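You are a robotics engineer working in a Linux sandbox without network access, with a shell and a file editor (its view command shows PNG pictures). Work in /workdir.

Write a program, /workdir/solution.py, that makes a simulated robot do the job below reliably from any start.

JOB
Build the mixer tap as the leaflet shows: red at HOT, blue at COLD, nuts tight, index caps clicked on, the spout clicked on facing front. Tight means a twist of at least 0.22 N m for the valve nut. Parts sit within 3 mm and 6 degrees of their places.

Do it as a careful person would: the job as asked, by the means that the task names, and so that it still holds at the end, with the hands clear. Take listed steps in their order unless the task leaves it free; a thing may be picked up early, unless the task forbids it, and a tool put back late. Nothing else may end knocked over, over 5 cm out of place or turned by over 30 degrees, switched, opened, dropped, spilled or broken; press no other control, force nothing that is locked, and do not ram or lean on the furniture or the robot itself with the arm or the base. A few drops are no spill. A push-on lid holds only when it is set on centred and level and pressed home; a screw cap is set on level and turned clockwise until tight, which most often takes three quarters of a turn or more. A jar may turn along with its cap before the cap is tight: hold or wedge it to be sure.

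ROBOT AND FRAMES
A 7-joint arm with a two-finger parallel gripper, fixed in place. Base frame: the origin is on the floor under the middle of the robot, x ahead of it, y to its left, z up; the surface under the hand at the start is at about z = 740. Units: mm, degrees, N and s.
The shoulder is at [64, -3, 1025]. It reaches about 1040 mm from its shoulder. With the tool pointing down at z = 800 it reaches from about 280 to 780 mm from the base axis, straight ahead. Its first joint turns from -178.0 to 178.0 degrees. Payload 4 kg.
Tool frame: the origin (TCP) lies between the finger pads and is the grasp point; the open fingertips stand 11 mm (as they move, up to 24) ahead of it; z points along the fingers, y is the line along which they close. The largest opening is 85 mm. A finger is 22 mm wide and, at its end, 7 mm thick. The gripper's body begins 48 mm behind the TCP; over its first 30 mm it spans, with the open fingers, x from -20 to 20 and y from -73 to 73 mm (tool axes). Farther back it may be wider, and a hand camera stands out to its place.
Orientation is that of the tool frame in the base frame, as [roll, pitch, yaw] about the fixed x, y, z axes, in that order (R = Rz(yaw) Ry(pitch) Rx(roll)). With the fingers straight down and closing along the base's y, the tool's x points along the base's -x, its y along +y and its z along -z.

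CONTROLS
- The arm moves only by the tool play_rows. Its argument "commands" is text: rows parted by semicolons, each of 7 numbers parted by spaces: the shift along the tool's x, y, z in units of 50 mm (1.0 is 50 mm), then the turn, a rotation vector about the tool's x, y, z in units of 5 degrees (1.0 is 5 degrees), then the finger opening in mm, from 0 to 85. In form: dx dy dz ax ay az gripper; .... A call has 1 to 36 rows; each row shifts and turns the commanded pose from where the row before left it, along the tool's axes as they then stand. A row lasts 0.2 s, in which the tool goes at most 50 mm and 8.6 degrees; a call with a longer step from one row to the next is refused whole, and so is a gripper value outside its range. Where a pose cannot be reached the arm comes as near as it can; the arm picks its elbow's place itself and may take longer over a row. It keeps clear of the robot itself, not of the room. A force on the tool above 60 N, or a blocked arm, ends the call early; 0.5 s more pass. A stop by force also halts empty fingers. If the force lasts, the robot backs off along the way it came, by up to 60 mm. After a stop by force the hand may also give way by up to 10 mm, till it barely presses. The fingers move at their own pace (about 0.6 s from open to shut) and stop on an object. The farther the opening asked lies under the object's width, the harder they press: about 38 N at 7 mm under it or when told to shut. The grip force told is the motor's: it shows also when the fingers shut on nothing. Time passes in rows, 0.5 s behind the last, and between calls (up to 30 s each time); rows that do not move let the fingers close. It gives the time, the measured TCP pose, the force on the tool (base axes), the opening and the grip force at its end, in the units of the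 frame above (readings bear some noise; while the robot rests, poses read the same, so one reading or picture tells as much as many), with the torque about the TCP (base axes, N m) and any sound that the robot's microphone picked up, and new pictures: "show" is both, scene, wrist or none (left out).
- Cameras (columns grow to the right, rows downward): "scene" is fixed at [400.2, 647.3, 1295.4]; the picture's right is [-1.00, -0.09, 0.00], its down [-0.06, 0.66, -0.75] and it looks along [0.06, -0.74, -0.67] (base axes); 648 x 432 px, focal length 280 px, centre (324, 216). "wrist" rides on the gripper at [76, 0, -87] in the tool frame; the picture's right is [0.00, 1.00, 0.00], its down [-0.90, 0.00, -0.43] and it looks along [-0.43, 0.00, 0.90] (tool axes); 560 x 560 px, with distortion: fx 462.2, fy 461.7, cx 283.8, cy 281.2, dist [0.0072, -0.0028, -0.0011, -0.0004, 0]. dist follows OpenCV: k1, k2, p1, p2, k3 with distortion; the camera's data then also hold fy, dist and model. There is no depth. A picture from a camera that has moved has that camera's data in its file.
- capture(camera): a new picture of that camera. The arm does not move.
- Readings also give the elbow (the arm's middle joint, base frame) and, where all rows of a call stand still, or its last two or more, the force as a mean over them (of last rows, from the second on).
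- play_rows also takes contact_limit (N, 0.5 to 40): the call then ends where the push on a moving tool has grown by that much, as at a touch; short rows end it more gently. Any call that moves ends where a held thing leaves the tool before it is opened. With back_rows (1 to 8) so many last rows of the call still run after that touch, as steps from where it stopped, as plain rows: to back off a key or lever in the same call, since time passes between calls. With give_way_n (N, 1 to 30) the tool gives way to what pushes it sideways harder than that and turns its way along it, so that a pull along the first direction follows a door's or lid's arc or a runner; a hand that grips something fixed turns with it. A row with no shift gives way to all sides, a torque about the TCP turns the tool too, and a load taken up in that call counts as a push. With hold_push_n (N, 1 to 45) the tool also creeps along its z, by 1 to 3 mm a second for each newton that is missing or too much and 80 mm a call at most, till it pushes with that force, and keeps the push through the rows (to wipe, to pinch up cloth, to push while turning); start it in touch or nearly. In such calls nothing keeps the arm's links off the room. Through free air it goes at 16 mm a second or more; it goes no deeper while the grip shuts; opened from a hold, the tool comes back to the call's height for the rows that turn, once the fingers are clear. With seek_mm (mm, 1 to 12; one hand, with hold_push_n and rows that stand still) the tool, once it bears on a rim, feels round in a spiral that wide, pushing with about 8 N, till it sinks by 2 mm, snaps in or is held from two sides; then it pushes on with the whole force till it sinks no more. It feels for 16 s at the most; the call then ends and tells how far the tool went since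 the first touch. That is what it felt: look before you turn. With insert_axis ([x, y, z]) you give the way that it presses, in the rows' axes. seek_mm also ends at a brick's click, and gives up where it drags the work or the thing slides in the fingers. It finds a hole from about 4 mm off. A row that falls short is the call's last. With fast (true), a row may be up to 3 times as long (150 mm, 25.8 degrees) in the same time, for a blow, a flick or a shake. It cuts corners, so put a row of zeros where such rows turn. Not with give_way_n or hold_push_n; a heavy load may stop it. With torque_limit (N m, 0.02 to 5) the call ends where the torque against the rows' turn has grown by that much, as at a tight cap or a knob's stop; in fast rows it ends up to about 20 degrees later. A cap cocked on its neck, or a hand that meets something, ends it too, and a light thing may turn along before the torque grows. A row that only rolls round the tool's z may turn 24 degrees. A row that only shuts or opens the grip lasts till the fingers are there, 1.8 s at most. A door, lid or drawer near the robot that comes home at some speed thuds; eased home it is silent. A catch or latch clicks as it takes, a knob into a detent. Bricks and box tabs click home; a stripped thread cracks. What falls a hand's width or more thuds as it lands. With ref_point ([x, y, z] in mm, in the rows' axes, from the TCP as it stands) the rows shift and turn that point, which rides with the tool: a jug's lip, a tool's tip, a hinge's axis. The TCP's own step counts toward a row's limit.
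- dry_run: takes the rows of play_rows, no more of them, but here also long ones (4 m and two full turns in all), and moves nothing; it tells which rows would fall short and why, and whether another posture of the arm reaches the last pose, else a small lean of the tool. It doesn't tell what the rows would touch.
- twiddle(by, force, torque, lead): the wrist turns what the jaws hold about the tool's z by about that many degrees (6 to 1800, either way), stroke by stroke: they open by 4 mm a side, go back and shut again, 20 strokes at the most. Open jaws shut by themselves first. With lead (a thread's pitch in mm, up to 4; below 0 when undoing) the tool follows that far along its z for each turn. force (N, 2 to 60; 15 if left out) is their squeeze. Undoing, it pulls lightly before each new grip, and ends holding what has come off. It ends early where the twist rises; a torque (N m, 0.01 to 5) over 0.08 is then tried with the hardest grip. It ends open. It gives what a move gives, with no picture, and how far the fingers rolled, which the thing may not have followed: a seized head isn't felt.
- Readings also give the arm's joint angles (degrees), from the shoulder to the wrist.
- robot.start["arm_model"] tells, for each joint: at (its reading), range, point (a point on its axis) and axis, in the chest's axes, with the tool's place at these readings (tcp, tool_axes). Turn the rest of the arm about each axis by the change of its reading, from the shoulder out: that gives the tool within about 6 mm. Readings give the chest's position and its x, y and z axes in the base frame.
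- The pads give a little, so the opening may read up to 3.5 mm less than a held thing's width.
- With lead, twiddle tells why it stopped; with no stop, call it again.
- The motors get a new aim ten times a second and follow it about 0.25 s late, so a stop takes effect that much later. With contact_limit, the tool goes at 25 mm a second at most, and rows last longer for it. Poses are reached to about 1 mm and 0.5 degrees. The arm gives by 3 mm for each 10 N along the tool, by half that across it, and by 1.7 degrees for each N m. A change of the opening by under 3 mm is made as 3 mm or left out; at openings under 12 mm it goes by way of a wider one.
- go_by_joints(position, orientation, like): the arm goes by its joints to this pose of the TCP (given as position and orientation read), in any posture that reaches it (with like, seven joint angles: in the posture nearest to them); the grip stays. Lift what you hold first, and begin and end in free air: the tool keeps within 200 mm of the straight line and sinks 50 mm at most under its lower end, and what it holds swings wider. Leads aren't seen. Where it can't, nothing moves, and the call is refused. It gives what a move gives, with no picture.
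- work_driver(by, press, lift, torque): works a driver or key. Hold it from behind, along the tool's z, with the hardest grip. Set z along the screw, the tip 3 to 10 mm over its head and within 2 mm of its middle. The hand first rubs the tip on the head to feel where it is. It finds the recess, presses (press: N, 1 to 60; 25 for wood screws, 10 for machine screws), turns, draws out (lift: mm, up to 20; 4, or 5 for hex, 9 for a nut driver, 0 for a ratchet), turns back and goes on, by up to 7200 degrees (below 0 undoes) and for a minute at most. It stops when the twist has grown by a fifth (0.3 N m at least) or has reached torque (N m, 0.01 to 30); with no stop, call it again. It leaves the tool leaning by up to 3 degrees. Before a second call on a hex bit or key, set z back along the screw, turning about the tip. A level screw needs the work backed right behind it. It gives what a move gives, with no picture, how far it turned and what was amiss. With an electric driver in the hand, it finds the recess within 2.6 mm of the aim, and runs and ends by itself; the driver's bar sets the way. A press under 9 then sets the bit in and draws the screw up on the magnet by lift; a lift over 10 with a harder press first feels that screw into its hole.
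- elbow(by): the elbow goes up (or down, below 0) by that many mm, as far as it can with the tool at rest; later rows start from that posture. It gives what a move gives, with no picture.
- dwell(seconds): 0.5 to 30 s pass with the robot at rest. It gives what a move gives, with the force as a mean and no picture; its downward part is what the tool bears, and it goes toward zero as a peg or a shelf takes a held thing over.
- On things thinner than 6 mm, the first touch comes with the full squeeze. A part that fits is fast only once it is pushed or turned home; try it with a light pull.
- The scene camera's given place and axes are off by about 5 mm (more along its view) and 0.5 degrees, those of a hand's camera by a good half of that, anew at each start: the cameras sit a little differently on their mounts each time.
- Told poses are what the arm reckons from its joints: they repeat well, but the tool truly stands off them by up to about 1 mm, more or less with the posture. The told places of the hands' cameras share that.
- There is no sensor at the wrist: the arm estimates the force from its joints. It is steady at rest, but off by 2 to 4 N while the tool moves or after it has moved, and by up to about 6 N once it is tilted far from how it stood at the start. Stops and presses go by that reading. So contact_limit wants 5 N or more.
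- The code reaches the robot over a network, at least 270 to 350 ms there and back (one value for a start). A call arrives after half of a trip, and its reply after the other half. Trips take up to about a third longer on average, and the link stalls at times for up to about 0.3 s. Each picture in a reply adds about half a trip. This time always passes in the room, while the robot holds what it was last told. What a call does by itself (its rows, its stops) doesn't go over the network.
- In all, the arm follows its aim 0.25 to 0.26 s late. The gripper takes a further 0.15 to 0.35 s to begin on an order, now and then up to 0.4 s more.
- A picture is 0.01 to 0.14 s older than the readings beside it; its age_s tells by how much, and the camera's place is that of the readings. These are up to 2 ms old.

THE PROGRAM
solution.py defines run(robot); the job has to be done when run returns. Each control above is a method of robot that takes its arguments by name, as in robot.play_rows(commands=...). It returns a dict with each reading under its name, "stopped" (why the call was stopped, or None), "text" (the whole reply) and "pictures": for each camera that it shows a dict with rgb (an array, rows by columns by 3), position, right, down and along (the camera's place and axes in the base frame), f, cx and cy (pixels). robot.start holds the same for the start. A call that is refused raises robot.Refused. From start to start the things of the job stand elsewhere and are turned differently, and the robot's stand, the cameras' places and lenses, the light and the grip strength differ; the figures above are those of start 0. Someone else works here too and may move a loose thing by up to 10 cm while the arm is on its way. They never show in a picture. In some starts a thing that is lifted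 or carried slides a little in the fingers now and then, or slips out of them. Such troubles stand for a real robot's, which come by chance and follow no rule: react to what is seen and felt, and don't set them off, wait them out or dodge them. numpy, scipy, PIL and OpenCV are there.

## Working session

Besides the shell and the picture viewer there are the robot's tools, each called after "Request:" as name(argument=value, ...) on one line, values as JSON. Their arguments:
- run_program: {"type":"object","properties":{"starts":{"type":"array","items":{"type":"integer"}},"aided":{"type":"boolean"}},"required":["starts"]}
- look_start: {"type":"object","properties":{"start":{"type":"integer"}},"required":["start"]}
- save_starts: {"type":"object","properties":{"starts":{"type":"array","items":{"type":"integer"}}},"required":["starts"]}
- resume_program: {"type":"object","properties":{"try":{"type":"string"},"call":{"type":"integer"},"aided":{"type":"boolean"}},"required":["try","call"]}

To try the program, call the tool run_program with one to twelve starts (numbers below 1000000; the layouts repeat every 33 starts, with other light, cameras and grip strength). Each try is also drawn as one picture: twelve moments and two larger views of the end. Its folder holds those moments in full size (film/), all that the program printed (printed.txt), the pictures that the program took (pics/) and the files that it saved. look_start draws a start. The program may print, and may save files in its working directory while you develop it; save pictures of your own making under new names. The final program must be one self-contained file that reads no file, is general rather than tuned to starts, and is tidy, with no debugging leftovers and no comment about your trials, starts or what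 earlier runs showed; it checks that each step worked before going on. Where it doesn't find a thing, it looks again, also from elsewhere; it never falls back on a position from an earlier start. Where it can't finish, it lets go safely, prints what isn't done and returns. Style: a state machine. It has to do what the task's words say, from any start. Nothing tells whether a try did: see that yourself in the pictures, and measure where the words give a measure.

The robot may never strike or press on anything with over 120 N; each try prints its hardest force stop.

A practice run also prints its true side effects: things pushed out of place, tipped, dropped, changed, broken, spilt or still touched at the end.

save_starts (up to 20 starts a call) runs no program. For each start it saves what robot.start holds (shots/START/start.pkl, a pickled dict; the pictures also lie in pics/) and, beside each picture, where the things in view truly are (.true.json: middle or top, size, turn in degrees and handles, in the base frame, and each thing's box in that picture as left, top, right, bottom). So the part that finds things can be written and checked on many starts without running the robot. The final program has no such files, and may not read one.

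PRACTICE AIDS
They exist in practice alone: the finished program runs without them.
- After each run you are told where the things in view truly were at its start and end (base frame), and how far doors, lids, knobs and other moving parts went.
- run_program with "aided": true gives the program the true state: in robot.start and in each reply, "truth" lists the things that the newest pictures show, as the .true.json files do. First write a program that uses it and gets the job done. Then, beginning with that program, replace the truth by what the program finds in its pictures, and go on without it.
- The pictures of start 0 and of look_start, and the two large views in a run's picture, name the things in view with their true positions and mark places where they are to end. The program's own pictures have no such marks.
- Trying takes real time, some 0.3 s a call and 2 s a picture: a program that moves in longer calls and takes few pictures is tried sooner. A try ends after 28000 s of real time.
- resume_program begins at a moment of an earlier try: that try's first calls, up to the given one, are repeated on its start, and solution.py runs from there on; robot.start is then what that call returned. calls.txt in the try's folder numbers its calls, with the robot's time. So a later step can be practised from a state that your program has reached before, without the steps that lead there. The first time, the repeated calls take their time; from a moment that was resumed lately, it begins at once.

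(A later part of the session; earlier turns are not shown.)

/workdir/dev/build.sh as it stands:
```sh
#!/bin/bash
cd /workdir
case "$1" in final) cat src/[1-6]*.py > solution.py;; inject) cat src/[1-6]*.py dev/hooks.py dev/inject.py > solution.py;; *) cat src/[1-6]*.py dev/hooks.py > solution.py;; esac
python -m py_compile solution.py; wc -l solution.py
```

```bash
cd /workdir && cat dev/hooks.py dev/inject.py dev/t_rec.py dev/sum.sh dev/shots.py dev/ed.py
```

```text
# ---- development only: logging
import pickle, sys, time, traceback
LOG = open('log.txt', 'w'); SHOTS = []; DEV = dict(extra=True, state='')
def dlog(*a):
    print(*a, file=LOG); LOG.flush()
_print = print
def print(*a, **k):
    if k: _print(*a, **k)
    elif str(a[0]).startswith(('Not done', 'The tap', 'CRASH', 'calls')): DEV.setdefault('said', []).append(' '.join(map(str, a)))
def r1(x): return np.round(np.asarray(x, float), 1).tolist()
class Spy:
    def __init__(s, robot):
        s.r = robot; s.start = robot.start; s.Refused = robot.Refused; s.n = 0; s.job = None; s.T = {}
    def __getattr__(s, name):
        def call(**k):
            try: r = getattr(s.r, name)(**k)
            except s.r.Refused as e:
                dlog('REFUSED', name, e); raise
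            s.n += 1
            if name == 'capture':
                j = s.job; pic = r['pictures'][k['camera']]
                SHOTS.append(dict(n=s.n, state=DEV['state'], step=13 - len(j.todo), pic={a: (cv2.imencode('.jpg', b, [1, 98])[1] if a == 'rgb' else b) for a, b in pic.items()}, cam=k['camera'], pose=j.hand.pose, gap=j.hand.gap, mount=j.mount, tap=j.world.tap and (j.world.tap.place, j.world.tap.yaw), truth=r.get('truth'), hold=j.hold and (j.hold.lean, j.hold.foot)))
                s.truth = r.get('truth') or []
                for t in s.truth:
                    old = s.T.setdefault(t['name'], [])
                    if not any(np.linalg.norm(np.subtract(o['centre'], t['centre'])) < 1.5 and abs(o['tilt'] - t['tilt']) < 3 for o in old):
                        if len(j.todo) < 13 or DEV['state'] not in ('seek_tap', 'survey', 'calibrate'): dlog('      TRUE', t['name'], t['centre'], 'yaw', t['yaw'], 'tilt', t['tilt'], t['foot_top_z'])
                        old.append(t)
                dlog('   #%d capture %d' % (s.n, len(SHOTS) - 1))
            else:
                extra = [l for l in r['text'].split('\n') if not l.startswith(('time', 'position', 'orientation', 'ft_force', 'wrist_torque', 'finger_gap', 'grasp_force', 'joint', 'elbow', 'chest', 'mean force'))]
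                dlog('   #%d %s t%.0f' % (s.n, name[:4], r['time']), {a: b for a, b in k.items() if a not in ('commands', 'like', 'position', 'orientation')} or '', 'aim', r1(s.job.hand.aim[0]) if name == 'play_rows' else r1(k.get('position', 0)), 'at', r['position'], r['orientation'], 'F', r['ft_force'], 'T', r['wrist_torque'], 'g', r['finger_gap'], 'q3 %.0f' % r['joint angles'][2], ' | '.join(extra)[:300].replace("the force on the tool changed by as much as was asked; the commanded pose now lies on the row's line, as far along as the tool got", 'TOUCH'))
            return r
        return call
def spy_state(name):
    f = getattr(Job, name)
    def g(self, *a):
        DEV['state'] = name
        dlog(name.upper(), self.todo[0][0].name + ' ' + self.todo[0][1] if self.todo else '', *a, *(['part', r1(self.part.place), 'yaw %.0f' % self.part.yaw, 'lean', self.access.hold.lean, 'head %.0f' % self.access.heading] if name in ('approach', 'grasp') else []))
        if DEV['extra'] and name in ('carry', 'fit'):
            self.hand.play([self.hand.aim] * 1); self.robot.capture(camera='wrist')
            t = min([t for t in self.robot.truth if t['name'].endswith(self.kind.name)], key=lambda t: apart(t['centre'], self.foot()), default=None)
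            if t and self.kind is not SPOUT:
                R = about_z(bearing(self.hand.pose[1][:, 0]))
                dlog('   INHAND', name, self.kind.name, r1((np.array(t['centre']) - self.foot() - UP * t['size'][2] / 2) @ R), 'tilt', t['tilt'], 'gap', self.hand.gap)
        if name == 'calibrate' or name == 'choose' and len(self.todo) == 13: dlog('   tap', r1(self.world.tap.place), round(self.world.tap.yaw, 2), r1(self.mount), [(p.kind.name, r1(p.place[:2]), round(p.score, 2)) for p in self.world.loose])
        if DEV['extra'] and name in ('setback',) and isinstance(a[0], Dropped):
            self.robot.capture(camera='wrist'); self.robot.capture(camera='scene')
        if name == 'pick_up': dlog('   fallen', r1(self.part.waist), 'axis', np.round(self.part.axes[:, 2], 2).tolist(), 'S %.2f' % self.part.score)
        if name == 'examine': dlog('   suspects', [(r1(p.waist), round(p.tilt), round(float(p.score), 2)) for p in self.suspects])
        if name == 'set_down': dlog('   hold lean', self.hold.lean, r1(self.hold.foot), self.hold.tilts())
        if name == 'carry' and 'inject' in globals(): inject(self)
        return f(self, *a)
    setattr(Job, name, g)
for _n in [n for n, f in list(vars(Job).items()) if callable(f) and n not in ('__init__', 'run', 'guarded', 'travel', 'look', 'look_down', 'foot', 'look_closely', 'count_in', 'push_home')]: spy_state(_n)
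def run(robot):
    spy = Spy(robot); job = spy.job = Job(spy); DEV['extra'] = 'truth' in robot.start; t0 = time.time()
    try: job.run()
    except Exception: traceback.print_exc(file=LOG); print('CRASH', traceback.format_exc()[-300:])
    finally:
        LOG.flush(); pickle.dump(SHOTS, open('shots.pkl', 'wb')); print('calls', spy.n, 'sim', job.hand.reading['time'], 'real', round(time.time() - t0)); _print(DEV['said'][0], len(DEV['said']) - 1, DEV['said'][-1])

# ---- experiment: let parts go on their way, to practise the recovery
INJECT = dict(done=set(), rng=None)
def inject(job):
    step = 13 - len(job.todo); hand = job.hand
    if INJECT['rng'] is None: INJECT['rng'] = np.random.default_rng(int(abs(job.robot.start['pictures']['wrist']['f'] * 1e4)))
    rng = INJECT['rng']
    if step in INJECT['done']: return
    INJECT['done'].add(step)
    if rng.random() > CHANCE.get(job.kind.name.split()[-1], 0.4): return
    t = rng.uniform(0.0, 0.8); goal = (1 - t) * job.foot() + t * job.world.station(job.station)
    goal[2] = BENCH + rng.uniform(55, 110)
    spheres = np.vstack([hand_spheres(70), job.hold.spheres()])
    pose = job.hold.pose(goal, job.access.heading)
    lean = turn([*rng.normal(0, 25 if job.kind is not SPOUT else 3, 2), 0])
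    for up in range(0, 200, 10):
        p = job.arm.eased((pose[0] + up * UP, lean @ pose[1]))
        if p and clearance([p], spheres, job.world.blocks()) > 12: break
    else: return
    job.travel(p); hand.grip(job.kind.width + 14); hand.play([hand.aim] * 6)
    dlog('INJECT', job.kind.name, r1(job.foot()))
    raise Dropped('it was let go')
CHANCE = dict(valve=0.8, nut=0.4, shroud=0.35, handle=0.6, cap=0.6, ring=0.3, collar=0.5, spout=1)
import sys; sys.path.insert(0,'/workdir/dev')
exec(open('/workdir/dev/t_hard.py').read().split('if __name__')[0])
rng=np.random.default_rng(int(sys.argv[1]))
for n in range(int(sys.argv[2])):
    s=rng.integers(33,66); d,arm,w=world(s); P=Planner(arm,w)
    kind,tilt=[(RED_VALVE,90),(RED_VALVE,98),(NUT,180),(NUT,90),(SHROUD,180),(SHROUD,90),(HANDLE,180),(RED_CAP,180),(RED_CAP,90),(COLLAR,180),(RING,90),(SPOUT,92)][n%12]
    own=[p for p in w.loose if p.kind is kind][0]; w.loose.remove(own)
    if kind is SPOUT: w.loose=[]; w.fitted=[w.seated(k,st) for k,st in STEPS[:12]]
    while 1:
        f=Fallen(kind,np.zeros(3),about_z(rng.uniform(0,360))@about_y(tilt)@about_z(180*rng.integers(2)))
        t=rng.random(); spot=at_height(t*own.place+(1-t)*w.tap.place+rng.normal(0,50,3),BENCH)
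        f.foot=spot-at_height(f.waist,f.spots[:,2].min()-9.8*(kind is SPOUT))
        if clearance([(np.zeros(3),np.eye(3))],np.column_stack([f.spots,np.zeros(len(f.spots))]),w.blocks())>1: break
    out='%d %-8s %3d at %s:'%(s,kind.name[-8:],tilt,np.round(w.tap.local(spot)[:2])); t0=time.time()
    for k in range(4):
        g=P.pick(f)
        if not g: out+=' NO PICK'; break
        strokes,hold,pose=g; depth=(pose[0]+fingertip(kind.girth)*pose[1][:,2]-f.waist)@pose[1][:,2]
        out+=' [%d L%d hand %.0f d%.0f'%(strokes,hold.lean,np.degrees(np.arcsin(pose[1][2,0])),depth)
        if kind is SPOUT and not strokes: out+='] fit'; break
        try: f,pose=P.site(hold,f.foot,'hot')
        except Trouble: out+=' NO SITE'; break
        out+=' -> tilt %.0f hand %.0f]'%(f.tilt,np.degrees(np.arcsin(pose[1][2,0])))
        if f.tilt<1 or kind is HANDLE and f.tilt<80: break
    print(out,'%.0fs'%(time.time()-t0))
#!/bin/bash
# summary of a run's logs
for d in /workdir/runs/$1*; do echo "== $(basename $d)"; grep -hE "^(COUNT_SETBACK|REFUSED|Traceback)|seek_mm" $d/log.txt | cut -c1-${2:-200} | uniq -c | head -12; done
import sys,glob,pickle,time
exec(''.join(open(f).read() for f in sorted(glob.glob('/workdir/src/[1-5]*.py'))))
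def shots(run):
    S=pickle.load(open(glob.glob(f'/workdir/runs/{run}*/shots.pkl')[0],'rb'))
    for x in S: x['pic']['rgb']=cv2.imdecode(x['pic']['rgb'],1)
    return S
def mk(x): return View(x['pic'],x['pose'],x['gap'],x['mount'])
def sheet(ims,name,cols=4,size=None):
    ims=[cv2.resize(i,(size,size),interpolation=cv2.INTER_AREA) if size else i for i in ims]
    while len(ims)%cols: ims.append(ims[0]*0)
    cv2.imwrite(f'/workdir/view/{name}.png',np.vstack([np.hstack(ims[k:k+cols]) for k in range(0,len(ims),cols)])[...,::-1])
if __name__=='__main__':
    S=shots(sys.argv[1]); sheet([S[int(i)]['pic']['rgb'] for i in sys.argv[2:]],'s',min(4,len(sys.argv)-2),420 if len(sys.argv)>5 else None)
def edit(p,*pairs):
    p='/workdir/'+p; s=open(p).read()
    for a,b in pairs:
        if isinstance(a,tuple):
            i=s.index(a[0]); j=s.index(a[1],i) if a[1] else len(s); s=s[:i]+b+s[j:]
        else:
            assert s.count(a)==1,(a,s.count(a)); s=s.replace(a,b)
    open(p,'w').write(s)
```

```bash
cd /workdir && dev/build.sh inject && grep -n "^import\|^from" solution.py
```

```text
1847 solution.py
7:import itertools
8:from dataclasses import dataclass
10:import cv2
11:import numpy as np
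12:from scipy.optimize import least_squares
13:from scipy.spatial.transform import Rotation
1765:import pickle, sys, time, traceback
```

Request:
run_program(starts=[88,89,90,91], aided=true)

```text
start 88: the program ran to its end; ended at 1736 s after 743 calls; force stops 0; side effects: none; picture: runs/024_start88/film.png
truly, at the start (base frame, mm): red valve middle [434.0, 25.0, 771.0], turned -114.0 degrees; valve shroud middle [701.0, 226.0, 753.0], turned 115.0 degrees; cross handle middle [719.0, 89.0, 750.0], turned -161.0 degrees; blue valve middle [555.0, -335.0, 771.0], turned -133.0 degrees; valve shroud middle [705.0, -257.0, 753.0], turned 129.0 degrees; cross handle middle [474.0, -123.0, 750.0], turned -148.0 degrees; bearing ring middle [688.0, 321.0, 744.0], turned 175.0 degrees; spout collar middle [817.0, -142.0, 747.0], turned -118.0 degrees; valve nut middle [579.0, 225.0, 748.0], turned -98.0 degrees; red index cap middle [522.0, 248.0, 747.0], turned -97.0 degrees; valve nut middle [601.0, -173.0, 748.0], turned -94.0 degrees; blue index cap middle [448.0, -247.0, 747.0], turned -106.0 degrees; swan neck spout middle [725.0, -46.0, 838.0], turned 180.0 degrees
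truly, at the end (base frame, mm): red valve middle [601.0, 110.0, 825.0], turned 8.0 degrees; valve shroud middle [600.0, -70.0, 813.0], turned 135.0 degrees; cross handle middle [688.0, 47.0, 750.0], turned -168.0 degrees; blue valve middle [600.0, -70.0, 825.0], turned -106.0 degrees; valve shroud middle [601.0, 110.0, 813.0], turned -178.0 degrees; cross handle middle [601.0, 110.0, 836.0], turned -90.0 degrees; bearing ring middle [688.0, 321.0, 744.0], turned 175.0 degrees; spout collar middle [817.0, -142.0, 747.0], turned -118.0 degrees; red index cap middle [522.0, 248.0, 747.0], turned -97.0 degrees; blue index cap middle [448.0, -247.0, 747.0], turned -106.0 degrees; swan neck spout middle [725.0, -46.0, 838.0], turned 180.0 degrees
Not done: cross handle (cold) 6 calls 742 sim 1736.3 real 916

start 89: the program ran to its end; ended at 2832 s after 1122 calls; force stops 0; side effects: none; picture: runs/024_start89/film.png
truly, at the start (base frame, mm): red valve middle [479.0, 12.0, 771.0], turned -65.0 degrees; valve shroud middle [470.0, 285.0, 753.0], turned -17.0 degrees; cross handle middle [697.0, 224.0, 750.0], turned -20.0 degrees; blue valve middle [712.0, -234.0, 771.0], turned 74.0 degrees; valve shroud middle [831.0, -30.0, 753.0], turned -86.0 degrees; cross handle middle [842.0, -159.0, 750.0], turned -68.0 degrees; bearing ring middle [489.0, 152.0, 744.0], turned 155.0 degrees; spout collar middle [618.0, -242.0, 747.0], turned 56.0 degrees; valve nut middle [644.0, 305.0, 748.0], turned -64.0 degrees; valve nut middle [489.0, -130.0, 748.0], turned -38.0 degrees; blue index cap middle [439.0, -62.0, 747.0], turned -127.0 degrees; swan neck spout middle [725.0, 4.0, 838.0], turned 180.0 degrees
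truly, at the end (base frame, mm): red valve middle [600.0, 160.0, 825.0], turned 52.0 degrees; valve shroud middle [600.0, 160.0, 813.0], turned -22.0 degrees; cross handle middle [600.0, 161.0, 836.0], turned 0.0 degrees; blue valve middle [600.0, -20.0, 825.0], turned 92.0 degrees; valve shroud middle [600.0, -20.0, 813.0], turned -91.0 degrees; cross handle middle [779.0, -65.0, 750.0], turned -37.0 degrees; bearing ring middle [489.0, 152.0, 744.0], turned 155.0 degrees; spout collar middle [618.0, -242.0, 747.0], turned 56.0 degrees; blue index cap middle [369.0, 36.0, 747.0], turned -166.0 degrees; swan neck spout middle [725.0, 4.0, 838.0], turned 180.0 degrees
Not done: cross handle (cold) 6 calls 1121 sim 2832.0 real 1399

start 90: the program ran to its end; ended at 1542 s after 656 calls; force stops 0; side effects: none; picture: runs/024_start90/film.png
truly, at the start (base frame, mm): red valve middle [573.0, 348.0, 771.0], turned -73.0 degrees; valve shroud middle [442.0, 249.0, 753.0], turned -122.0 degrees; cross handle middle [676.0, 164.0, 750.0], turned -2.0 degrees; blue valve middle [741.0, 23.0, 771.0], turned 87.0 degrees; valve shroud middle [767.0, -308.0, 753.0], turned -129.0 degrees; cross handle middle [543.0, -422.0, 750.0], turned 56.0 degrees; bearing ring middle [677.0, 84.0, 744.0], turned -19.0 degrees; spout collar middle [647.0, -336.0, 747.0], turned -109.0 degrees; valve nut middle [599.0, 173.0, 748.0], turned -84.0 degrees; red index cap middle [423.0, 160.0, 747.0], turned -95.0 degrees; valve nut middle [511.0, -210.0, 748.0], turned 76.0 degrees; swan neck spout middle [725.0, -96.0, 838.0], turned 180.0 degrees
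truly, at the end (base frame, mm): valve shroud middle [599.0, 61.0, 813.0], turned -124.0 degrees; cross handle middle [600.0, 60.0, 836.0], turned 0.0 degrees; valve shroud middle [599.0, -119.0, 813.0], turned -143.0 degrees; cross handle middle [600.0, -120.0, 836.0], turned 0.0 degrees; spout collar middle [601.0, -31.0, 815.0], turned -64.0 degrees; red index cap middle [600.0, 60.0, 855.0], turned -113.0 degrees; blue index cap middle [600.0, -120.0, 855.0], turned 91.0 degrees; swan neck spout middle [642.0, 145.0, 759.0], turned -145.0 degrees; leaflet middle [845.0, 273.0, 873.0], turned -87.0 degrees
Not done: spout (middle) 1 calls 654 sim 1541.6 real 825

start 91: the program ran to its end; ended at 1899 s after 785 calls; force stops 0; side effects: none; picture: runs/024_start91/film.png
truly, at the start (base frame, mm): red valve middle [669.0, 307.0, 771.0], turned -88.0 degrees; valve shroud middle [508.0, 327.0, 753.0], turned 118.0 degrees; cross handle middle [613.0, 372.0, 750.0], turned 73.0 degrees; blue valve middle [494.0, -197.0, 771.0], turned 0.0 degrees; valve shroud middle [796.0, -286.0, 753.0], turned 76.0 degrees; cross handle middle [589.0, -325.0, 750.0], turned 119.0 degrees; bearing ring middle [753.0, 84.0, 744.0], turned -113.0 degrees; spout collar middle [910.0, -93.0, 747.0], turned -61.0 degrees; valve nut middle [689.0, 222.0, 748.0], turned -103.0 degrees; red index cap middle [496.0, 198.0, 747.0], turned -125.0 degrees; valve nut middle [714.0, -206.0, 748.0], turned 9.0 degrees; blue index cap middle [524.0, -111.0, 747.0], turned 97.0 degrees; swan neck spout middle [775.0, -46.0, 838.0], turned -180.0 degrees
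truly, at the end (base frame, mm): valve shroud middle [649.0, 111.0, 813.0], turned 112.0 degrees; cross handle middle [650.0, 110.0, 836.0], turned 90.0 degrees; valve shroud middle [650.0, -69.0, 813.0], turned 118.0 degrees; cross handle middle [649.0, -69.0, 836.0], turned 90.0 degrees; bearing ring middle [650.0, 20.0, 812.0], turned -112.0 degrees; spout collar middle [1036.0, 5.0, 747.0], turned -116.0 degrees; red index cap middle [650.0, 111.0, 855.0], turned -139.0 degrees; blue index cap middle [650.0, -70.0, 855.0], turned 104.0 degrees; swan neck spout middle [775.0, -46.0, 838.0], turned -180.0 degrees
Not done: spout collar (middle) 2 calls 785 sim 1898.6 real 986
```

```bash
cd /workdir && for d in runs/024_*; do echo "== $d"; grep -E "^(INJECT|COUNT_SETBACK|REFUSED|Traceback|ADVANCE|PICK_UP|   fallen|   hold lean|   suspects)|TRUE" $d/log.txt | grep -v "^PICK_UP" | cut -c1-170 | head -150; done | head -170
```

```text
== runs/024_start88
      TRUE red valve [433.0, 25.0, 816.0] yaw -114.0 tilt 0 [785.0, 847.0]
INJECT red valve [550.1, 119.6, 838.5]
      TRUE red valve [529.0, 116.0, 754.0] yaw 135.0 tilt 83 [736.0, 772.0]
COUNT_SETBACK red valve hot it was let go
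   suspects [([515.9, 101.3, 750.3], 85, 0.17)]
COUNT_SETBACK red valve hot it lies at a tilt of 85 degrees
   fallen [516.1, 101.1, 751.1] axis [0.67, 0.74, 0.09] S 0.25
COUNT_SETBACK red valve hot the fingers closed to 0 mm, not on it
      TRUE red valve [464.0, 132.0, 751.0] yaw 164.0 tilt 90 [736.0, 766.0]
   suspects [([459.6, 112.5, 750.1], 91, 0.23)]
COUNT_SETBACK red valve hot it lies at a tilt of 90 degrees
   fallen [459.5, 112.5, 750.0] axis [0.27, 0.96, 0.0] S 0.30
   hold lean 54 [-7.9, -0.0, 27.1] [0, 90]
      TRUE red valve [434.0, 50.0, 751.0] yaw 170.0 tilt 90 [735.0, 767.0]
COUNT_SETBACK red valve hot it slipped out of the fingers
   suspects [([437.7, 70.2, 750.1], 90, 0.22)]
COUNT_SETBACK red valve hot it lies at a tilt of 90 degrees
   fallen [437.7, 69.8, 750.2] axis [-0.17, -0.99, 0.01] S 0.30
   hold lean 54 [-7.8, 0.0, 27.0] [0, 90]
REFUSED go_by_joints it found no way there; nothing moved
   suspects [([470.7, 160.2, 750.0], 0, 0.0)]
      TRUE red valve [471.0, 161.0, 771.0] yaw 18.0 tilt 0 [740.0, 802.0]
      TRUE red valve [471.0, 161.0, 816.0] yaw 18.0 tilt 0 [785.0, 847.0]
      TRUE red valve [601.0, 110.0, 861.0] yaw 8.0 tilt 0 [830.0, 892.0]
ADVANCE red valve hot
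      TRUE red valve [601.0, 110.0, 825.0] yaw 8.0 tilt 0 [794.0, 856.0]
      TRUE blue valve [556.0, -334.0, 816.0] yaw -133.0 tilt 0 [785.0, 847.0]
      TRUE blue valve [601.0, -70.0, 861.0] yaw -106.0 tilt 0 [830.0, 892.0]
ADVANCE blue valve cold
      TRUE blue valve [600.0, -70.0, 825.0] yaw -106.0 tilt 0 [794.0, 856.0]
      TRUE valve nut [601.0, -173.0, 793.0] yaw -94.0 tilt 0 [785.0, 801.0]
      TRUE valve nut [601.0, 110.0, 880.0] yaw -4.0 tilt 0 [872.0, 888.0]
ADVANCE valve nut hot
      TRUE valve nut [600.0, 110.0, 811.0] yaw -41.0 tilt 0 [803.0, 819.0]
      TRUE valve nut [579.0, 226.0, 792.0] yaw -98.0 tilt 0 [784.0, 800.0]
      TRUE valve nut [600.0, -70.0, 880.0] yaw -64.0 tilt 0 [872.0, 888.0]
ADVANCE valve nut cold
      TRUE valve nut [600.0, -70.0, 811.0] yaw -87.0 tilt 0 [803.0, 819.0]
      TRUE valve shroud [706.0, -257.0, 798.0] yaw 129.0 tilt 0 [785.0, 811.0]
      TRUE valve shroud [601.0, 110.0, 885.0] yaw -178.0 tilt 0 [872.0, 898.0]
ADVANCE valve shroud hot
      TRUE valve shroud [601.0, 110.0, 813.0] yaw -178.0 tilt 0 [800.0, 826.0]
      TRUE valve shroud [701.0, 225.0, 797.0] yaw 115.0 tilt 0 [784.0, 810.0]
      TRUE valve shroud [703.0, 159.0, 753.0] yaw 123.0 tilt 0 [740.0, 766.0]
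COUNT_SETBACK valve shroud cold it slipped out of the fingers
   suspects [([703.1, 160.2, 753.0], 0, 0.19), ([703.1, 160.1, 753.0], 0, 0.0)]
      TRUE valve shroud [702.0, 160.0, 798.0] yaw 124.0 tilt 0 [785.0, 811.0]
      TRUE valve shroud [600.0, -70.0, 885.0] yaw 135.0 tilt 0 [872.0, 898.0]
ADVANCE valve shroud cold
      TRUE valve shroud [600.0, -70.0, 813.0] yaw 135.0 tilt 0 [800.0, 826.0]
      TRUE cross handle [474.0, -123.0, 795.0] yaw -144.0 tilt 0 [785.0, 806.0]
      TRUE cross handle [601.0, 110.0, 882.0] yaw -90.0 tilt 0 [871.0, 893.0]
ADVANCE cross handle hot
      TRUE cross handle [601.0, 110.0, 836.0] yaw -90.0 tilt 0 [826.0, 847.0]
      TRUE cross handle [719.0, 90.0, 795.0] yaw -160.0 tilt 1 [784.0, 806.0]
INJECT cross handle [682.6, 52.1, 861.8]
      TRUE cross handle [688.0, 47.0, 750.0] yaw -168.0 tilt 0 [740.0, 761.0]
COUNT_SETBACK cross handle cold it was let go
   suspects [([688.7, 48.0, 750.6], 0, 0.1), ([688.4, 47.4, 750.5], 0, 0.0)]
COUNT_SETBACK cross handle cold it lies at a tilt of 0 degrees
   fallen [688.8, 47.9, 750.2] axis [0.0, 0.0, 1.0] S 0.12
COUNT_SETBACK cross handle cold the fingers cannot get at it
   suspects [([688.4, 48.0, 750.4], 0, 0.1), ([688.8, 48.3, 750.5], 0, 0.0)]
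COUNT_SETBACK cross handle cold it lies at a tilt of 0 degrees
   fallen [688.8, 48.0, 750.2] axis [0.0, 0.0, 1.0] S 0.13
COUNT_SETBACK cross handle cold the fingers cannot get at it
   suspects [([688.5, 48.0, 751.2], 0, 0.09), ([687.7, 48.8, 750.5], 0, 0.0)]
COUNT_SETBACK cross handle cold it lies at a tilt of 0 degrees
   fallen [688.6, 47.9, 750.4] axis [0.0, 0.0, 1.0] S 0.12
COUNT_SETBACK cross handle cold the fingers cannot get at it
   suspects [([688.4, 48.1, 750.3], 0, 0.1), ([688.9, 47.6, 750.5], 0, 0.0)]
COUNT_SETBACK cross handle cold it lies at a tilt of 0 degrees
   fallen [688.7, 47.9, 750.8] axis [0.0, 0.0, 1.0] S 0.13
COUNT_SETBACK cross handle cold the fingers cannot get at it
   suspects [([688.4, 48.2, 750.9], 0, 0.11), ([688.5, 48.1, 750.5], 0, 0.0)]
COUNT_SETBACK cross handle cold it lies at a tilt of 0 degrees
   fallen [688.6, 47.8, 750.4] axis [0.0, 0.0, 1.0] S 0.12
COUNT_SETBACK cross handle cold the fingers cannot get at it
   suspects [([688.5, 48.3, 750.9], 0, 0.11), ([688.7, 47.6, 750.5], 0, 0.0)]
COUNT_SETBACK cross handle cold it lies at a tilt of 0 degrees
   fallen [688.7, 48.0, 750.6] axis [0.0, 0.0, 1.0] S 0.12
COUNT_SETBACK cross handle cold the fingers cannot get at it
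== runs/024_start89
      TRUE red valve [479.0, 13.0, 816.0] yaw -65.0 tilt 0 [785.0, 847.0]
INJECT red valve [562.1, 154.3, 837.6]
      TRUE red valve [451.0, 86.0, 751.0] yaw 90.0 tilt 90 [735.0, 767.0]
COUNT_SETBACK red valve hot it was let go
   suspects [([472.3, 86.5, 750.2], 93, 0.19), ([472.4, 94.9, 750.0], 0, 0.0)]
COUNT_SETBACK red valve hot it lies at a tilt of 91 degrees
   fallen [471.8, 86.7, 750.5] axis [-1.0, 0.01, -0.02] S 0.26
   hold lean -81 [9.6, -0.0, 20.0] [-90]
   suspects [([470.6, 90.3, 750.9], 90, 0.0)]
      TRUE red valve [460.0, 71.0, 749.0] yaw 142.0 tilt 98 [730.0, 769.0]
COUNT_SETBACK red valve hot it lies at a tilt of 99 degrees
   fallen [471.2, 88.5, 751.9] axis [-0.53, -0.83, -0.15] S 0.26
   hold lean -39 [6.7, -0.0, 30.6] [0, -90]
REFUSED go_by_joints it found no way there; nothing moved
   suspects [([470.6, 90.3, 749.9], 0, 0.0)]
      TRUE red valve [471.0, 91.0, 771.0] yaw 48.0 tilt 0 [740.0, 802.0]
      TRUE red valve [471.0, 91.0, 816.0] yaw 48.0 tilt 0 [785.0, 847.0]
      TRUE red valve [600.0, 160.0, 861.0] yaw 52.0 tilt 0 [830.0, 892.0]
ADVANCE red valve hot
      TRUE red valve [600.0, 160.0, 825.0] yaw 52.0 tilt 0 [794.0, 856.0]
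      TRUE blue valve [712.0, -233.0, 816.0] yaw 74.0 tilt 0 [785.0, 847.0]
      TRUE blue valve [601.0, -19.0, 860.0] yaw 92.0 tilt 0 [829.0, 891.0]
ADVANCE blue valve cold
      TRUE blue valve [600.0, -20.0, 825.0] yaw 92.0 tilt 0 [794.0, 856.0]
COUNT_SETBACK valve nut hot it slipped out of the fingers
   suspects [([645.6, 304.6, 748.0], 0, 0.0), ([489.4, -130.1, 748.0], 0, 0.0)]
      TRUE valve nut [489.0, -130.0, 793.0] yaw -38.0 tilt 0 [785.0, 801.0]
      TRUE valve nut [428.0, -53.0, 748.0] yaw 134.0 tilt 180 [740.0, 756.0]
      TRUE blue index cap [369.0, 36.0, 747.0] yaw -166.0 tilt 0 [740.0, 754.0]
COUNT_SETBACK valve nut hot it slipped out of the fingers
   suspects [([428.5, -52.6, 747.7], 180, 0.23), ([645.3, 304.5, 748.0], 0, 0.0), ([428.4, -52.3, 748.0], 0, 0.0)]
COUNT_SETBACK valve nut hot it lies at a tilt of 180 degrees
   fallen [428.5, -52.3, 747.5] axis [0.0, 0.0, -1.0] S 0.41
   hold lean 150 [-3.9, 0.0, 14.3] [90, 180]
   suspects [([470.5, -149.7, 760.5], 90, 0.0)]
      TRUE valve nut [473.0, -155.0, 761.0] yaw 115.0 tilt 90 [732.0, 789.0]
COUNT_SETBACK valve nut hot it lies at a tilt of 89 degrees
   fallen [473.5, -154.4, 760.2] axis [0.91, 0.42, 0.02] S 0.16
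   hold lean 54 [-6.6, 0.0, 20.8] [0, 90]
   suspects [([470.5, -149.7, 747.9], 0, 0.0)]
      TRUE valve nut [471.0, -150.0, 748.0] yaw 74.0 tilt 0 [740.0, 756.0]
      TRUE valve nut [644.0, 305.0, 792.0] yaw -66.0 tilt 0 [784.0, 800.0]
      TRUE valve nut [600.0, 161.0, 880.0] yaw -77.0 tilt 0 [872.0, 888.0]
ADVANCE valve nut hot
      TRUE valve nut [471.0, -149.0, 793.0] yaw 74.0 tilt 0 [785.0, 801.0]
      TRUE valve nut [601.0, -19.0, 880.0] yaw 78.0 tilt 0 [872.0, 888.0]
ADVANCE valve nut cold
      TRUE valve nut [600.0, -20.0, 811.0] yaw 58.0 tilt 0 [803.0, 819.0]
      TRUE valve shroud [470.0, 286.0, 798.0] yaw -17.0 tilt 0 [785.0, 811.0]
      TRUE valve shroud [600.0, 160.0, 885.0] yaw -22.0 tilt 0 [871.0, 898.0]
      TRUE valve nut [600.0, 160.0, 811.0] yaw -98.0 tilt 0 [803.0, 819.0]
ADVANCE valve shroud hot
      TRUE valve shroud [600.0, 160.0, 813.0] yaw -22.0 tilt 0 [800.0, 826.0]
      TRUE valve shroud [830.0, -29.0, 798.0] yaw -86.0 tilt 0 [785.0, 811.0]
      TRUE valve shroud [599.0, -20.0, 884.0] yaw -92.0 tilt 0 [871.0, 898.0]
ADVANCE valve shroud cold
      TRUE valve shroud [600.0, -20.0, 813.0] yaw -91.0 tilt 0 [800.0, 826.0]
      TRUE cross handle [697.0, 224.0, 795.0] yaw -18.0 tilt 0 [784.0, 805.0]
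      TRUE cross handle [601.0, 161.0, 882.0] yaw 0.0 tilt 0 [871.0, 892.0]
ADVANCE cross handle hot
      TRUE cross handle [842.0, -158.0, 795.0] yaw -69.0 tilt 3 [782.0, 807.0]
INJECT cross handle [774.0, -117.7, 821.3]
      TRUE cross handle [779.0, -65.0, 750.0] yaw -37.0 tilt 0 [740.0, 761.0]
      TRUE cross handle [600.0, 161.0, 836.0] yaw 0.0 tilt 0 [826.0, 847.0]
COUNT_SETBACK cross handle cold it was let go
   suspects [([779.4, -64.3, 750.0], 0, 0.09), ([779.1, -64.2, 750.5], 0, 0.0)]
   suspects [([779.1, -64.2, 750.5], 0, 0.0)]
   suspects []
COUNT_SETBACK cross handle cold it is nowhere to be seen
   suspects [([779.3, -64.3, 750.4], 0, 0.08), ([779.3, -64.5, 750.5], 0, 0.0)]
   suspects [([779.3, -64.5, 750.5], 0, 0.0)]
   suspects []
COUNT_SETBACK cross handle cold it is nowhere to be seen
   suspects [([779.4, -64.3, 750.7], 0, 0.09), ([779.7, -64.6, 750.5], 0, 0.0)]
   suspects [([779.7, -64.6, 750.5], 0, 0.0)]
   suspects []
COUNT_SETBACK cross handle cold it is nowhere to be seen
   suspects [([779.2, -64.4, 750.3], 0, 0.09), ([779.5, -64.0, 750.5], 0, 0.0)]
   suspects [([779.5, -64.0, 750.5], 0, 0.0)]
   suspects []
COUNT_SETBACK cross handle cold it is nowhere to be seen
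   suspects [([779.3, -64.2, 750.7], 0, 0.08), ([779.9, -64.1, 750.5], 0, 0.0)]
   suspects [([779.9, -64.1, 750.5], 0, 0.0)]
   suspects []
COUNT_SETBACK cross handle cold it is nowhere to be seen
   suspects [([779.2, -64.2, 750.1], 0, 0.08), ([778.9, -64.3, 750.5], 0, 0.0)]
```

```bash
cd /workdir && cat > dev/rec.sh <<'E'
#!/bin/bash
# the setbacks of a run, with the true places that changed just before
for d in /workdir/runs/$1*; do echo "== $(basename $d)"; awk '/TRUE/{t=$0; next} /^(INJECT|COUNT_SETBACK|REFUSED|Traceback|   fallen|   hold lean)/{ if(t!="" && $0 ~ /fallen|COUNT/){print t; t=""} print}' $d/log.txt | sed 's/COUNT_SETBACK/ SB/; s/^ *TRUE/   T/' | cut -c1-${3:-130} | head -${2:-40}; done
E
chmod +x dev/rec.sh; dev/rec.sh 024_start90 60; dev/rec.sh 024_start91 60
```

```text
== 024_start90
INJECT red valve [582.4, 159.0, 808.0]
   T red valve [513.0, 241.0, 751.0] yaw -79.0 tilt 90 [736.0, 767.0]
 SB red valve hot it was let go
 SB red valve hot it lies at a tilt of 95 degrees
   fallen [533.6, 245.1, 751.3] axis [-0.97, -0.2, -0.09] S 0.26
   hold lean 63 [-8.5, -0.0, 29.7] [0, 90]
REFUSED go_by_joints it found no way there; nothing moved
INJECT cross handle [552.4, -339.0, 822.8]
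   T cross handle [524.0, -308.0, 750.0] yaw 34.0 tilt 0 [740.0, 761.0]
 SB cross handle cold it was let go
INJECT spout collar [618.1, -206.0, 797.3]
   T spout collar [601.0, -205.0, 747.0] yaw -101.0 tilt 0 [740.0, 754.0]
 SB spout collar middle it was let go
REFUSED go_by_joints it found no way there; nothing moved
INJECT spout [677.6, -102.2, 848.1]
   T swan neck spout [641.0, 145.0, 759.0] yaw -144.0 tilt 95 [730.0, 787.0]
 SB spout middle it was let go
 SB spout middle it lies at a tilt of 93 degrees
   fallen [642.1, 205.5, 755.4] axis [0.95, -0.3, -0.05] S 0.16
   hold lean 99 [-69.5, 0.0, 7.5] [90]
 SB spout middle there is no clear way for the hand
   hold lean 99 [-69.5, 0.0, 7.5] [90]
 SB spout middle there is no clear way for the hand
   hold lean 99 [-69.5, 0.0, 7.5] [90]
 SB spout middle there is no clear way for the hand
   hold lean 99 [-69.5, 0.0, 7.5] [90]
 SB spout middle there is no clear way for the hand
   hold lean 99 [-69.5, 0.0, 7.5] [90]
 SB spout middle there is no clear way for the hand
   hold lean 99 [-69.5, 0.0, 7.5] [90]
 SB spout middle there is no clear way for the hand
   hold lean 99 [-69.5, 0.0, 7.5] [90]
 SB spout middle there is no clear way for the hand
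   hold lean 99 [-69.5, 0.0, 7.5] [90]
 SB spout middle there is no clear way for the hand
   hold lean 99 [-69.5, 0.0, 7.5] [90]
 SB spout middle there is no clear way for the hand
   hold lean 99 [-69.5, 0.0, 7.5] [90]
 SB spout middle there is no clear way for the hand
   hold lean 99 [-69.5, 0.0, 7.5] [90]
 SB spout middle there is no clear way for the hand
   hold lean 99 [-69.5, 0.0, 7.5] [90]
 SB spout middle there is no clear way for the hand
   hold lean 99 [-69.5, 0.0, 7.5] [90]
 SB spout middle there is no clear way for the hand
   hold lean 99 [-69.5, 0.0, 7.5] [90]
 SB spout middle there is no clear way for the hand
== 024_start91
INJECT red valve [642.8, 187.3, 817.8]
   T red valve [637.0, 177.0, 756.0] yaw -130.0 tilt 80 [737.0, 774.0]
 SB red valve hot it was let go
 SB red valve hot it lies at a tilt of 82 degrees
   fallen [630.8, 197.4, 750.8] axis [0.28, -0.95, 0.14] S 0.25
   hold lean 60 [-9.2, 0.0, 27.4] [0, 90]
   T cross handle [650.0, 110.0, 836.0] yaw 90.0 tilt 0 [826.0, 847.0]
 SB cross handle cold it is nowhere to be seen
INJECT cross handle [598.7, -253.5, 822.7]
   T cross handle [553.0, -283.0, 750.0] yaw 75.0 tilt 0 [740.0, 761.0]
 SB cross handle cold it was let go
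INJECT spout collar [791.1, -44.7, 944.8]
   T spout collar [1036.0, 5.0, 747.0] yaw -116.0 tilt 180 [740.0, 754.0]
 SB spout collar middle it was let go
 SB spout collar middle it lies at a tilt of 180 degrees
   fallen [1035.4, 5.6, 746.1] axis [0.0, -0.0, -1.0] S 0.26
 SB spout collar middle the fingers cannot get at it
 SB spout collar middle it lies at a tilt of 180 degrees
   fallen [1035.5, 5.6, 746.3] axis [0.0, 0.0, -1.0] S 0.26
 SB spout collar middle the fingers cannot get at it
 SB spout collar middle it lies at a tilt of 180 degrees
   fallen [1035.6, 5.8, 745.6] axis [-0.0, 0.0, -1.0] S 0.26
 SB spout collar middle the fingers cannot get at it
 SB spout collar middle it lies at a tilt of 180 degrees
   fallen [1035.4, 5.6, 746.1] axis [0.0, -0.0, -1.0] S 0.26
 SB spout collar middle the fingers cannot get at it
 SB spout collar middle it lies at a tilt of 180 degrees
   fallen [1035.1, 5.6, 746.8] axis [0.0, 0.0, -1.0] S 0.25
 SB spout collar middle the fingers cannot get at it
 SB spout collar middle it lies at a tilt of 180 degrees
   fallen [1035.5, 5.6, 746.0] axis [-0.0, 0.0, -1.0] S 0.25
 SB spout collar middle the fingers cannot get at it
```

```bash
cd /workdir && grep -n -B2 -A22 "^PICK_UP" runs/024_start88/log.txt | head -60 | cut -c1-260
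```

```text
105-   #86 capture 32
106-COUNT_SETBACK red valve hot it lies at a tilt of 85 degrees
107:PICK_UP red valve hot
108-   fallen [516.1, 101.1, 751.1] axis [0.67, 0.74, 0.09] S 0.25
109-   #87 play t192  aim [578.0, 57.0, 882.9] at [577.8, 57.1, 882.9] [180.0, -43.5, 137.6] F [-0.2, 1.6, 3.2] T [-0.32, 0.02, 0.35] g 35.6 q3 -2 
110-   #88 go_b t200  aim [524.2, 143.7, 870.0] at [524.3, 144.1, 870.3] [164.2, 21.2, 40.7] F [1.2, 0.6, 1.4] T [0.16, 0.14, 0.09] g 35.6 q3 1 
111-   #89 play t202 {'contact_limit': 14.0} aim [524.2, 143.7, 870.0] at [524.1, 143.9, 839.6] [164.2, 21.2, 40.7] F [0.6, 0.3, 0.8] T [0.35, 0.08, 0.09] g 35.6 q3 1 
112-   #90 play t205 {'contact_limit': 14.0} aim [524.2, 143.7, 839.1] at [521.1, 127.3, 805.2] [164.2, 21.3, 40.7] F [-0.8, 2.2, 2.0] T [-0.03, -0.17, 0.32] g 35.6 q3 2 
113-   #91 play t207 {'contact_limit': 10.0} aim [521.1, 127.4, 805.5] at [518.0, 111.1, 771.6] [164.2, 21.3, 40.7] F [-1.9, -1.4, 2.6] T [0.46, -0.32, 0.17] g 35.6 q3 2 
114-   #92 play t209  aim [518.0, 111.1, 771.8] at [518.1, 111.3, 771.7] [164.2, 21.2, 40.7] F [-2.1, -1.4, 2.6] T [0.44, -0.33, 0.18] g 0.0 q3 2 
115-SETBACK red valve hot the fingers closed to 0 mm, not on it
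116-COUNT_SETBACK red valve hot the fingers closed to 0 mm, not on it
117-WITHDRAW red valve hot
118-   #93 play t210  aim [518.0, 111.1, 771.8] at [518.1, 111.3, 771.8] [164.2, 21.2, 40.7] F [-2.0, -1.5, 2.4] T [0.48, -0.34, 0.17] g 14.0 q3 2 
119-   #94 play t212  aim [518.0, 111.1, 771.8] at [522.8, 133.2, 817.0] [164.2, 21.2, 40.7] F [0.3, -0.1, -1.0] T [-0.09, 0.06, 0.07] g 14.0 q3 2 
120-SEARCH red valve hot
121-   #95 play t214  aim [522.1, 132.9, 816.7] at [522.7, 133.0, 816.7] [164.2, 21.2, 40.7] F [0.3, 0.0, -1.2] T [-0.11, 0.06, 0.06] g 85.3 q3 2 
122-   #96 play t216  aim [522.1, 132.9, 816.7] at [522.5, 133.6, 855.0] [164.2, 21.2, 40.7] F [0.0, 1.7, 0.9] T [-0.07, -0.08, 0.2] g 85.3 q3 1 
123-   #97 go_b t219  aim [446.6, 330.0, 1078.8] at [445.8, 330.4, 1078.9] [180.0, -25.4, 40.4] F [1.5, 0.3, 1.8] T [0.0, 0.4, 0.18] g 85.3 q3 -1 
124-      TRUE red valve [464.0, 132.0, 751.0] yaw 164.0 tilt 90 [736.0, 766.0]
125-   #98 capture 33
126-   #99 go_b t222  aim [440.4, 120.8, 1078.8] at [440.1, 120.7, 1078.6] [-179.7, -25.4, 17.6] F [1.7, 0.3, 3.4] T [-0.02, 0.55, 0.19] g 85.3 q3 1 
127-   #100 capture 34
128-   #101 go_b t224  aim [439.5, -83.0, 1078.8] at [439.0, -83.6, 1078.6] [-179.6, -25.3, -12.5] F [-1.0, 0.7, 0.9] T [-0.12, 0.04, -0.01] g 85.3 q3 2 
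129-   #102 capture 35
--
151-   #122 capture 43
152-COUNT_SETBACK red valve hot it lies at a tilt of 90 degrees
153:PICK_UP red valve hot
154-   fallen [459.5, 112.5, 750.0] axis [0.27, 0.96, 0.0] S 0.30
155-   #123 play t285  aim [440.3, 41.7, 877.7] at [440.4, 41.8, 877.5] [-179.7, -46.3, 74.5] F [0.4, 0.6, 2.6] T [-0.21, 0.35, 0.13] g 35.6 q3 -0 
156-   #124 play t286  aim [440.3, 41.7, 877.7] at [440.1, 41.7, 885.2] [-179.8, -46.2, 74.5] F [1.5, 1.7, 2.1] T [-0.29, 0.4, 0.13] g 35.6 q3 -0 
157-   #125 go_b t293  aim [474.7, 166.6, 885.0] at [474.7, 167.0, 884.9] [-179.8, 35.9, 74.6] F [0.8, 0.4, 1.4] T [0.36, -0.14, 0.04] g 35.6 q3 -0 
158-   #126 play t296 {'contact_limit': 14.0} aim [474.7, 166.6, 885.0] at [474.5, 166.4, 827.9] [-179.8, 35.9, 74.6] F [0.0, -0.5, 2.4] T [0.57, -0.01, 0.36] g 35.6 q3 -0 
159-   #127 play t299 {'contact_limit': 14.0} aim [474.7, 166.6, 827.9] at [468.7, 145.4, 797.7] [-179.8, 35.9, 74.6] F [-1.3, -0.1, 2.2] T [0.27, -0.05, 0.35] g 35.6 q3 0 
160-   #128 play t302 {'contact_limit': 10.0} aim [468.7, 145.5, 797.5] at [462.8, 124.1, 767.0] [-179.8, 35.9, 74.5] F [1.2, 1.3, 0.6] T [0.02, 0.28, 0.05] g 35.6 q3 0 
161-   #129 play t303  aim [462.8, 124.4, 767.1] at [462.9, 124.3, 767.3] [-179.9, 35.9, 74.5] F [1.3, 0.9, 0.8] T [0.03, 0.26, 0.06] g 22.0 q3 0 
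162-   #130 play t306  aim [462.8, 124.4, 767.1] at [463.2, 124.9, 812.0] [-179.8, 35.9, 74.5] F [-0.2, 0.9, 2.8] T [0.22, 0.0, 0.11] g 22.0 q3 0 
163-SET_DOWN red valve hot
164-   hold lean 54 [-7.9, -0.0, 27.1] [0, 90]
165-   #131 play t308  aim [462.8, 124.4, 812.1] at [463.0, 124.6, 884.8] [-179.9, 35.9, 74.5] F [-1.2, -0.7, 1.3] T [0.33, -0.19, 0.02] g 22.0 q3 -0 
166-   #132 go_b t310  aim [352.0, 192.5, 856.0] at [449.9, 124.4, 876.7] [-177.8, 33.2, 75.5] F [-0.1, 0.0, 1.1] T [0.23, 0.0, 0.02] g 0.0 q3 0 heard: thud | stopped: the held thing left the tool; the commanded pose is now the measured one
167-SETBACK red valve hot it slipped out of the fingers
168-      TRUE red valve [434.0, 50.0, 751.0] yaw 170.0 tilt 90 [735.0, 767.0]
169-   #133 capture 44
170-   #134 capture 45
171-COUNT_SETBACK red valve hot it slipped out of the fingers
172-WITHDRAW red valve hot
173-   #135 play t312  aim [449.9, 124.4, 876.7] at [450.0, 124.5, 876.7] [-177.8, 33.2, 75.5] F [0.2, 0.0, 0.7] T [0.2, 0.07, 0.02] g 14.0 q3 0 
174-   #136 play t314  aim [449.9, 124.4, 876.7] at [458.2, 150.5, 918.6] [-177.8, 33.2, 75.6] F [-0.8, 0.7, 1.6] T [0.11, -0.08, 0.29] g 14.0 q3 -0 
175-SEARCH red valve hot
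--
218-   #177 capture 64
219-COUNT_SETBACK red valve hot it lies at a tilt of 90 degrees
220:PICK_UP red valve hot
221-   fallen [437.7, 69.8, 750.2] axis [-0.17, -0.99, 0.01] S 0.30
222-   #178 play t410  aim [422.1, -20.2, 877.8] at [422.0, -20.2, 877.4] [179.7, -46.4, 80.4] F [1.0, 1.6, 5.1] T [-0.65, 0.34, 0.08] g 36.0 q3 -0 
223-   #179 go_b t420  aim [428.3, 14.7, 855.0] at [428.7, 14.7, 855.2] [-179.9, 35.7, -99.4] F [0.3, 1.6, 0.9] T [-0.3, 0.13, 0.15] g 36.0 q3 1 
224-   #180 play t423 {'contact_limit': 14.0} aim [428.3, 14.7, 855.0] at [428.5, 15.2, 828.6] [-180.0, 35.7, -99.4] F [1.5, 0.7, 1.7] T [-0.19, 0.26, 0.35] g 36.0 q3 0 
225-   #181 play t425 {'contact_limit': 14.0} aim [428.3, 14.7, 828.4] at [431.1, 36.3, 797.8] [-180.0, 35.8, -99.4] F [1.3, 1.4, 2.0] T [-0.36, 0.32, 0.21] g 36.0 q3 -3 
```

```bash
cd /workdir && python dev/shots.py 024_start88 29 30 31 32 && sed -n 90,106p runs/024_start88/log.txt | cut -c1-200
```

```text
   #73 go_b t138  aim [719.4, 124.3, 1078.8] at [718.9, 124.4, 1078.5] [179.8, -25.3, 10.7] F [2.2, 1.8, 2.1] T [-0.09, 0.47, -0.04] g 85.3 q3 -0 
   #74 capture 28
   #75 go_b t141  aim [722.4, 336.0, 1078.8] at [722.7, 335.9, 1079.1] [-179.7, -25.4, 26.6] F [1.6, 1.3, 1.0] T [-0.15, 0.22, 0.19] g 85.3 q3 -1 
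   #76 capture 29
EXAMINE red valve hot
   suspects [([515.9, 101.3, 750.3], 85, 0.17)]
   #77 play t152  aim [722.4, 336.0, 1078.8] at [722.8, 335.9, 1079.1] [-179.7, -25.5, 26.7] F [1.6, 1.2, 1.2] T [-0.15, 0.21, 0.2] g 85.3 q3 -1 
   #78 go_b t161  aim [451.6, 172.5, 869.5] at [451.7, 173.1, 869.8] [-179.7, -52.3, -42.6] F [0.5, -0.4, 1.5] T [0.44, 0.03, 0.07] g 85.3 q3 2 
   #79 capture 30
   #80 play t164  aim [451.6, 172.5, 869.5] at [451.6, 172.8, 929.6] [-179.7, -52.3, -42.6] F [0.8, -0.2, 3.0] T [0.34, 0.43, 0.06] g 85.3 q3 1 
   #81 go_b t172  aim [289.5, 110.6, 852.1] at [289.4, 111.1, 851.7] [-179.4, 18.3, 7.4] F [1.3, -2.6, 2.0] T [0.42, -0.16, 0.08] g 85.3 q3 -1 
   #82 go_b t180  aim [475.7, 57.3, 930.0] at [476.2, 57.2, 929.8] [-179.9, -40.6, 47.6] F [0.6, 0.4, 4.1] T [-0.38, 0.35, 0.04] g 85.3 q3 -1 
   #83 play t182 {'contact_limit': 14.0} aim [475.7, 57.3, 930.0] at [475.9, 57.1, 886.3] [-179.8, -40.6, 47.5] F [2.6, 3.0, 2.2] T [-0.56, 0.37, 0.04] g 85.3 q3 -2 
   #84 capture 31
   #85 go_b t188  aim [578.0, 57.0, 882.9] at [577.7, 57.0, 882.6] [180.0, -43.5, 137.6] F [-0.6, 1.5, 3.2] T [-0.31, -0.03, 0.33] g 85.3 q3 -2 
   #86 capture 32
COUNT_SETBACK red valve hot it lies at a tilt of 85 degrees
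```

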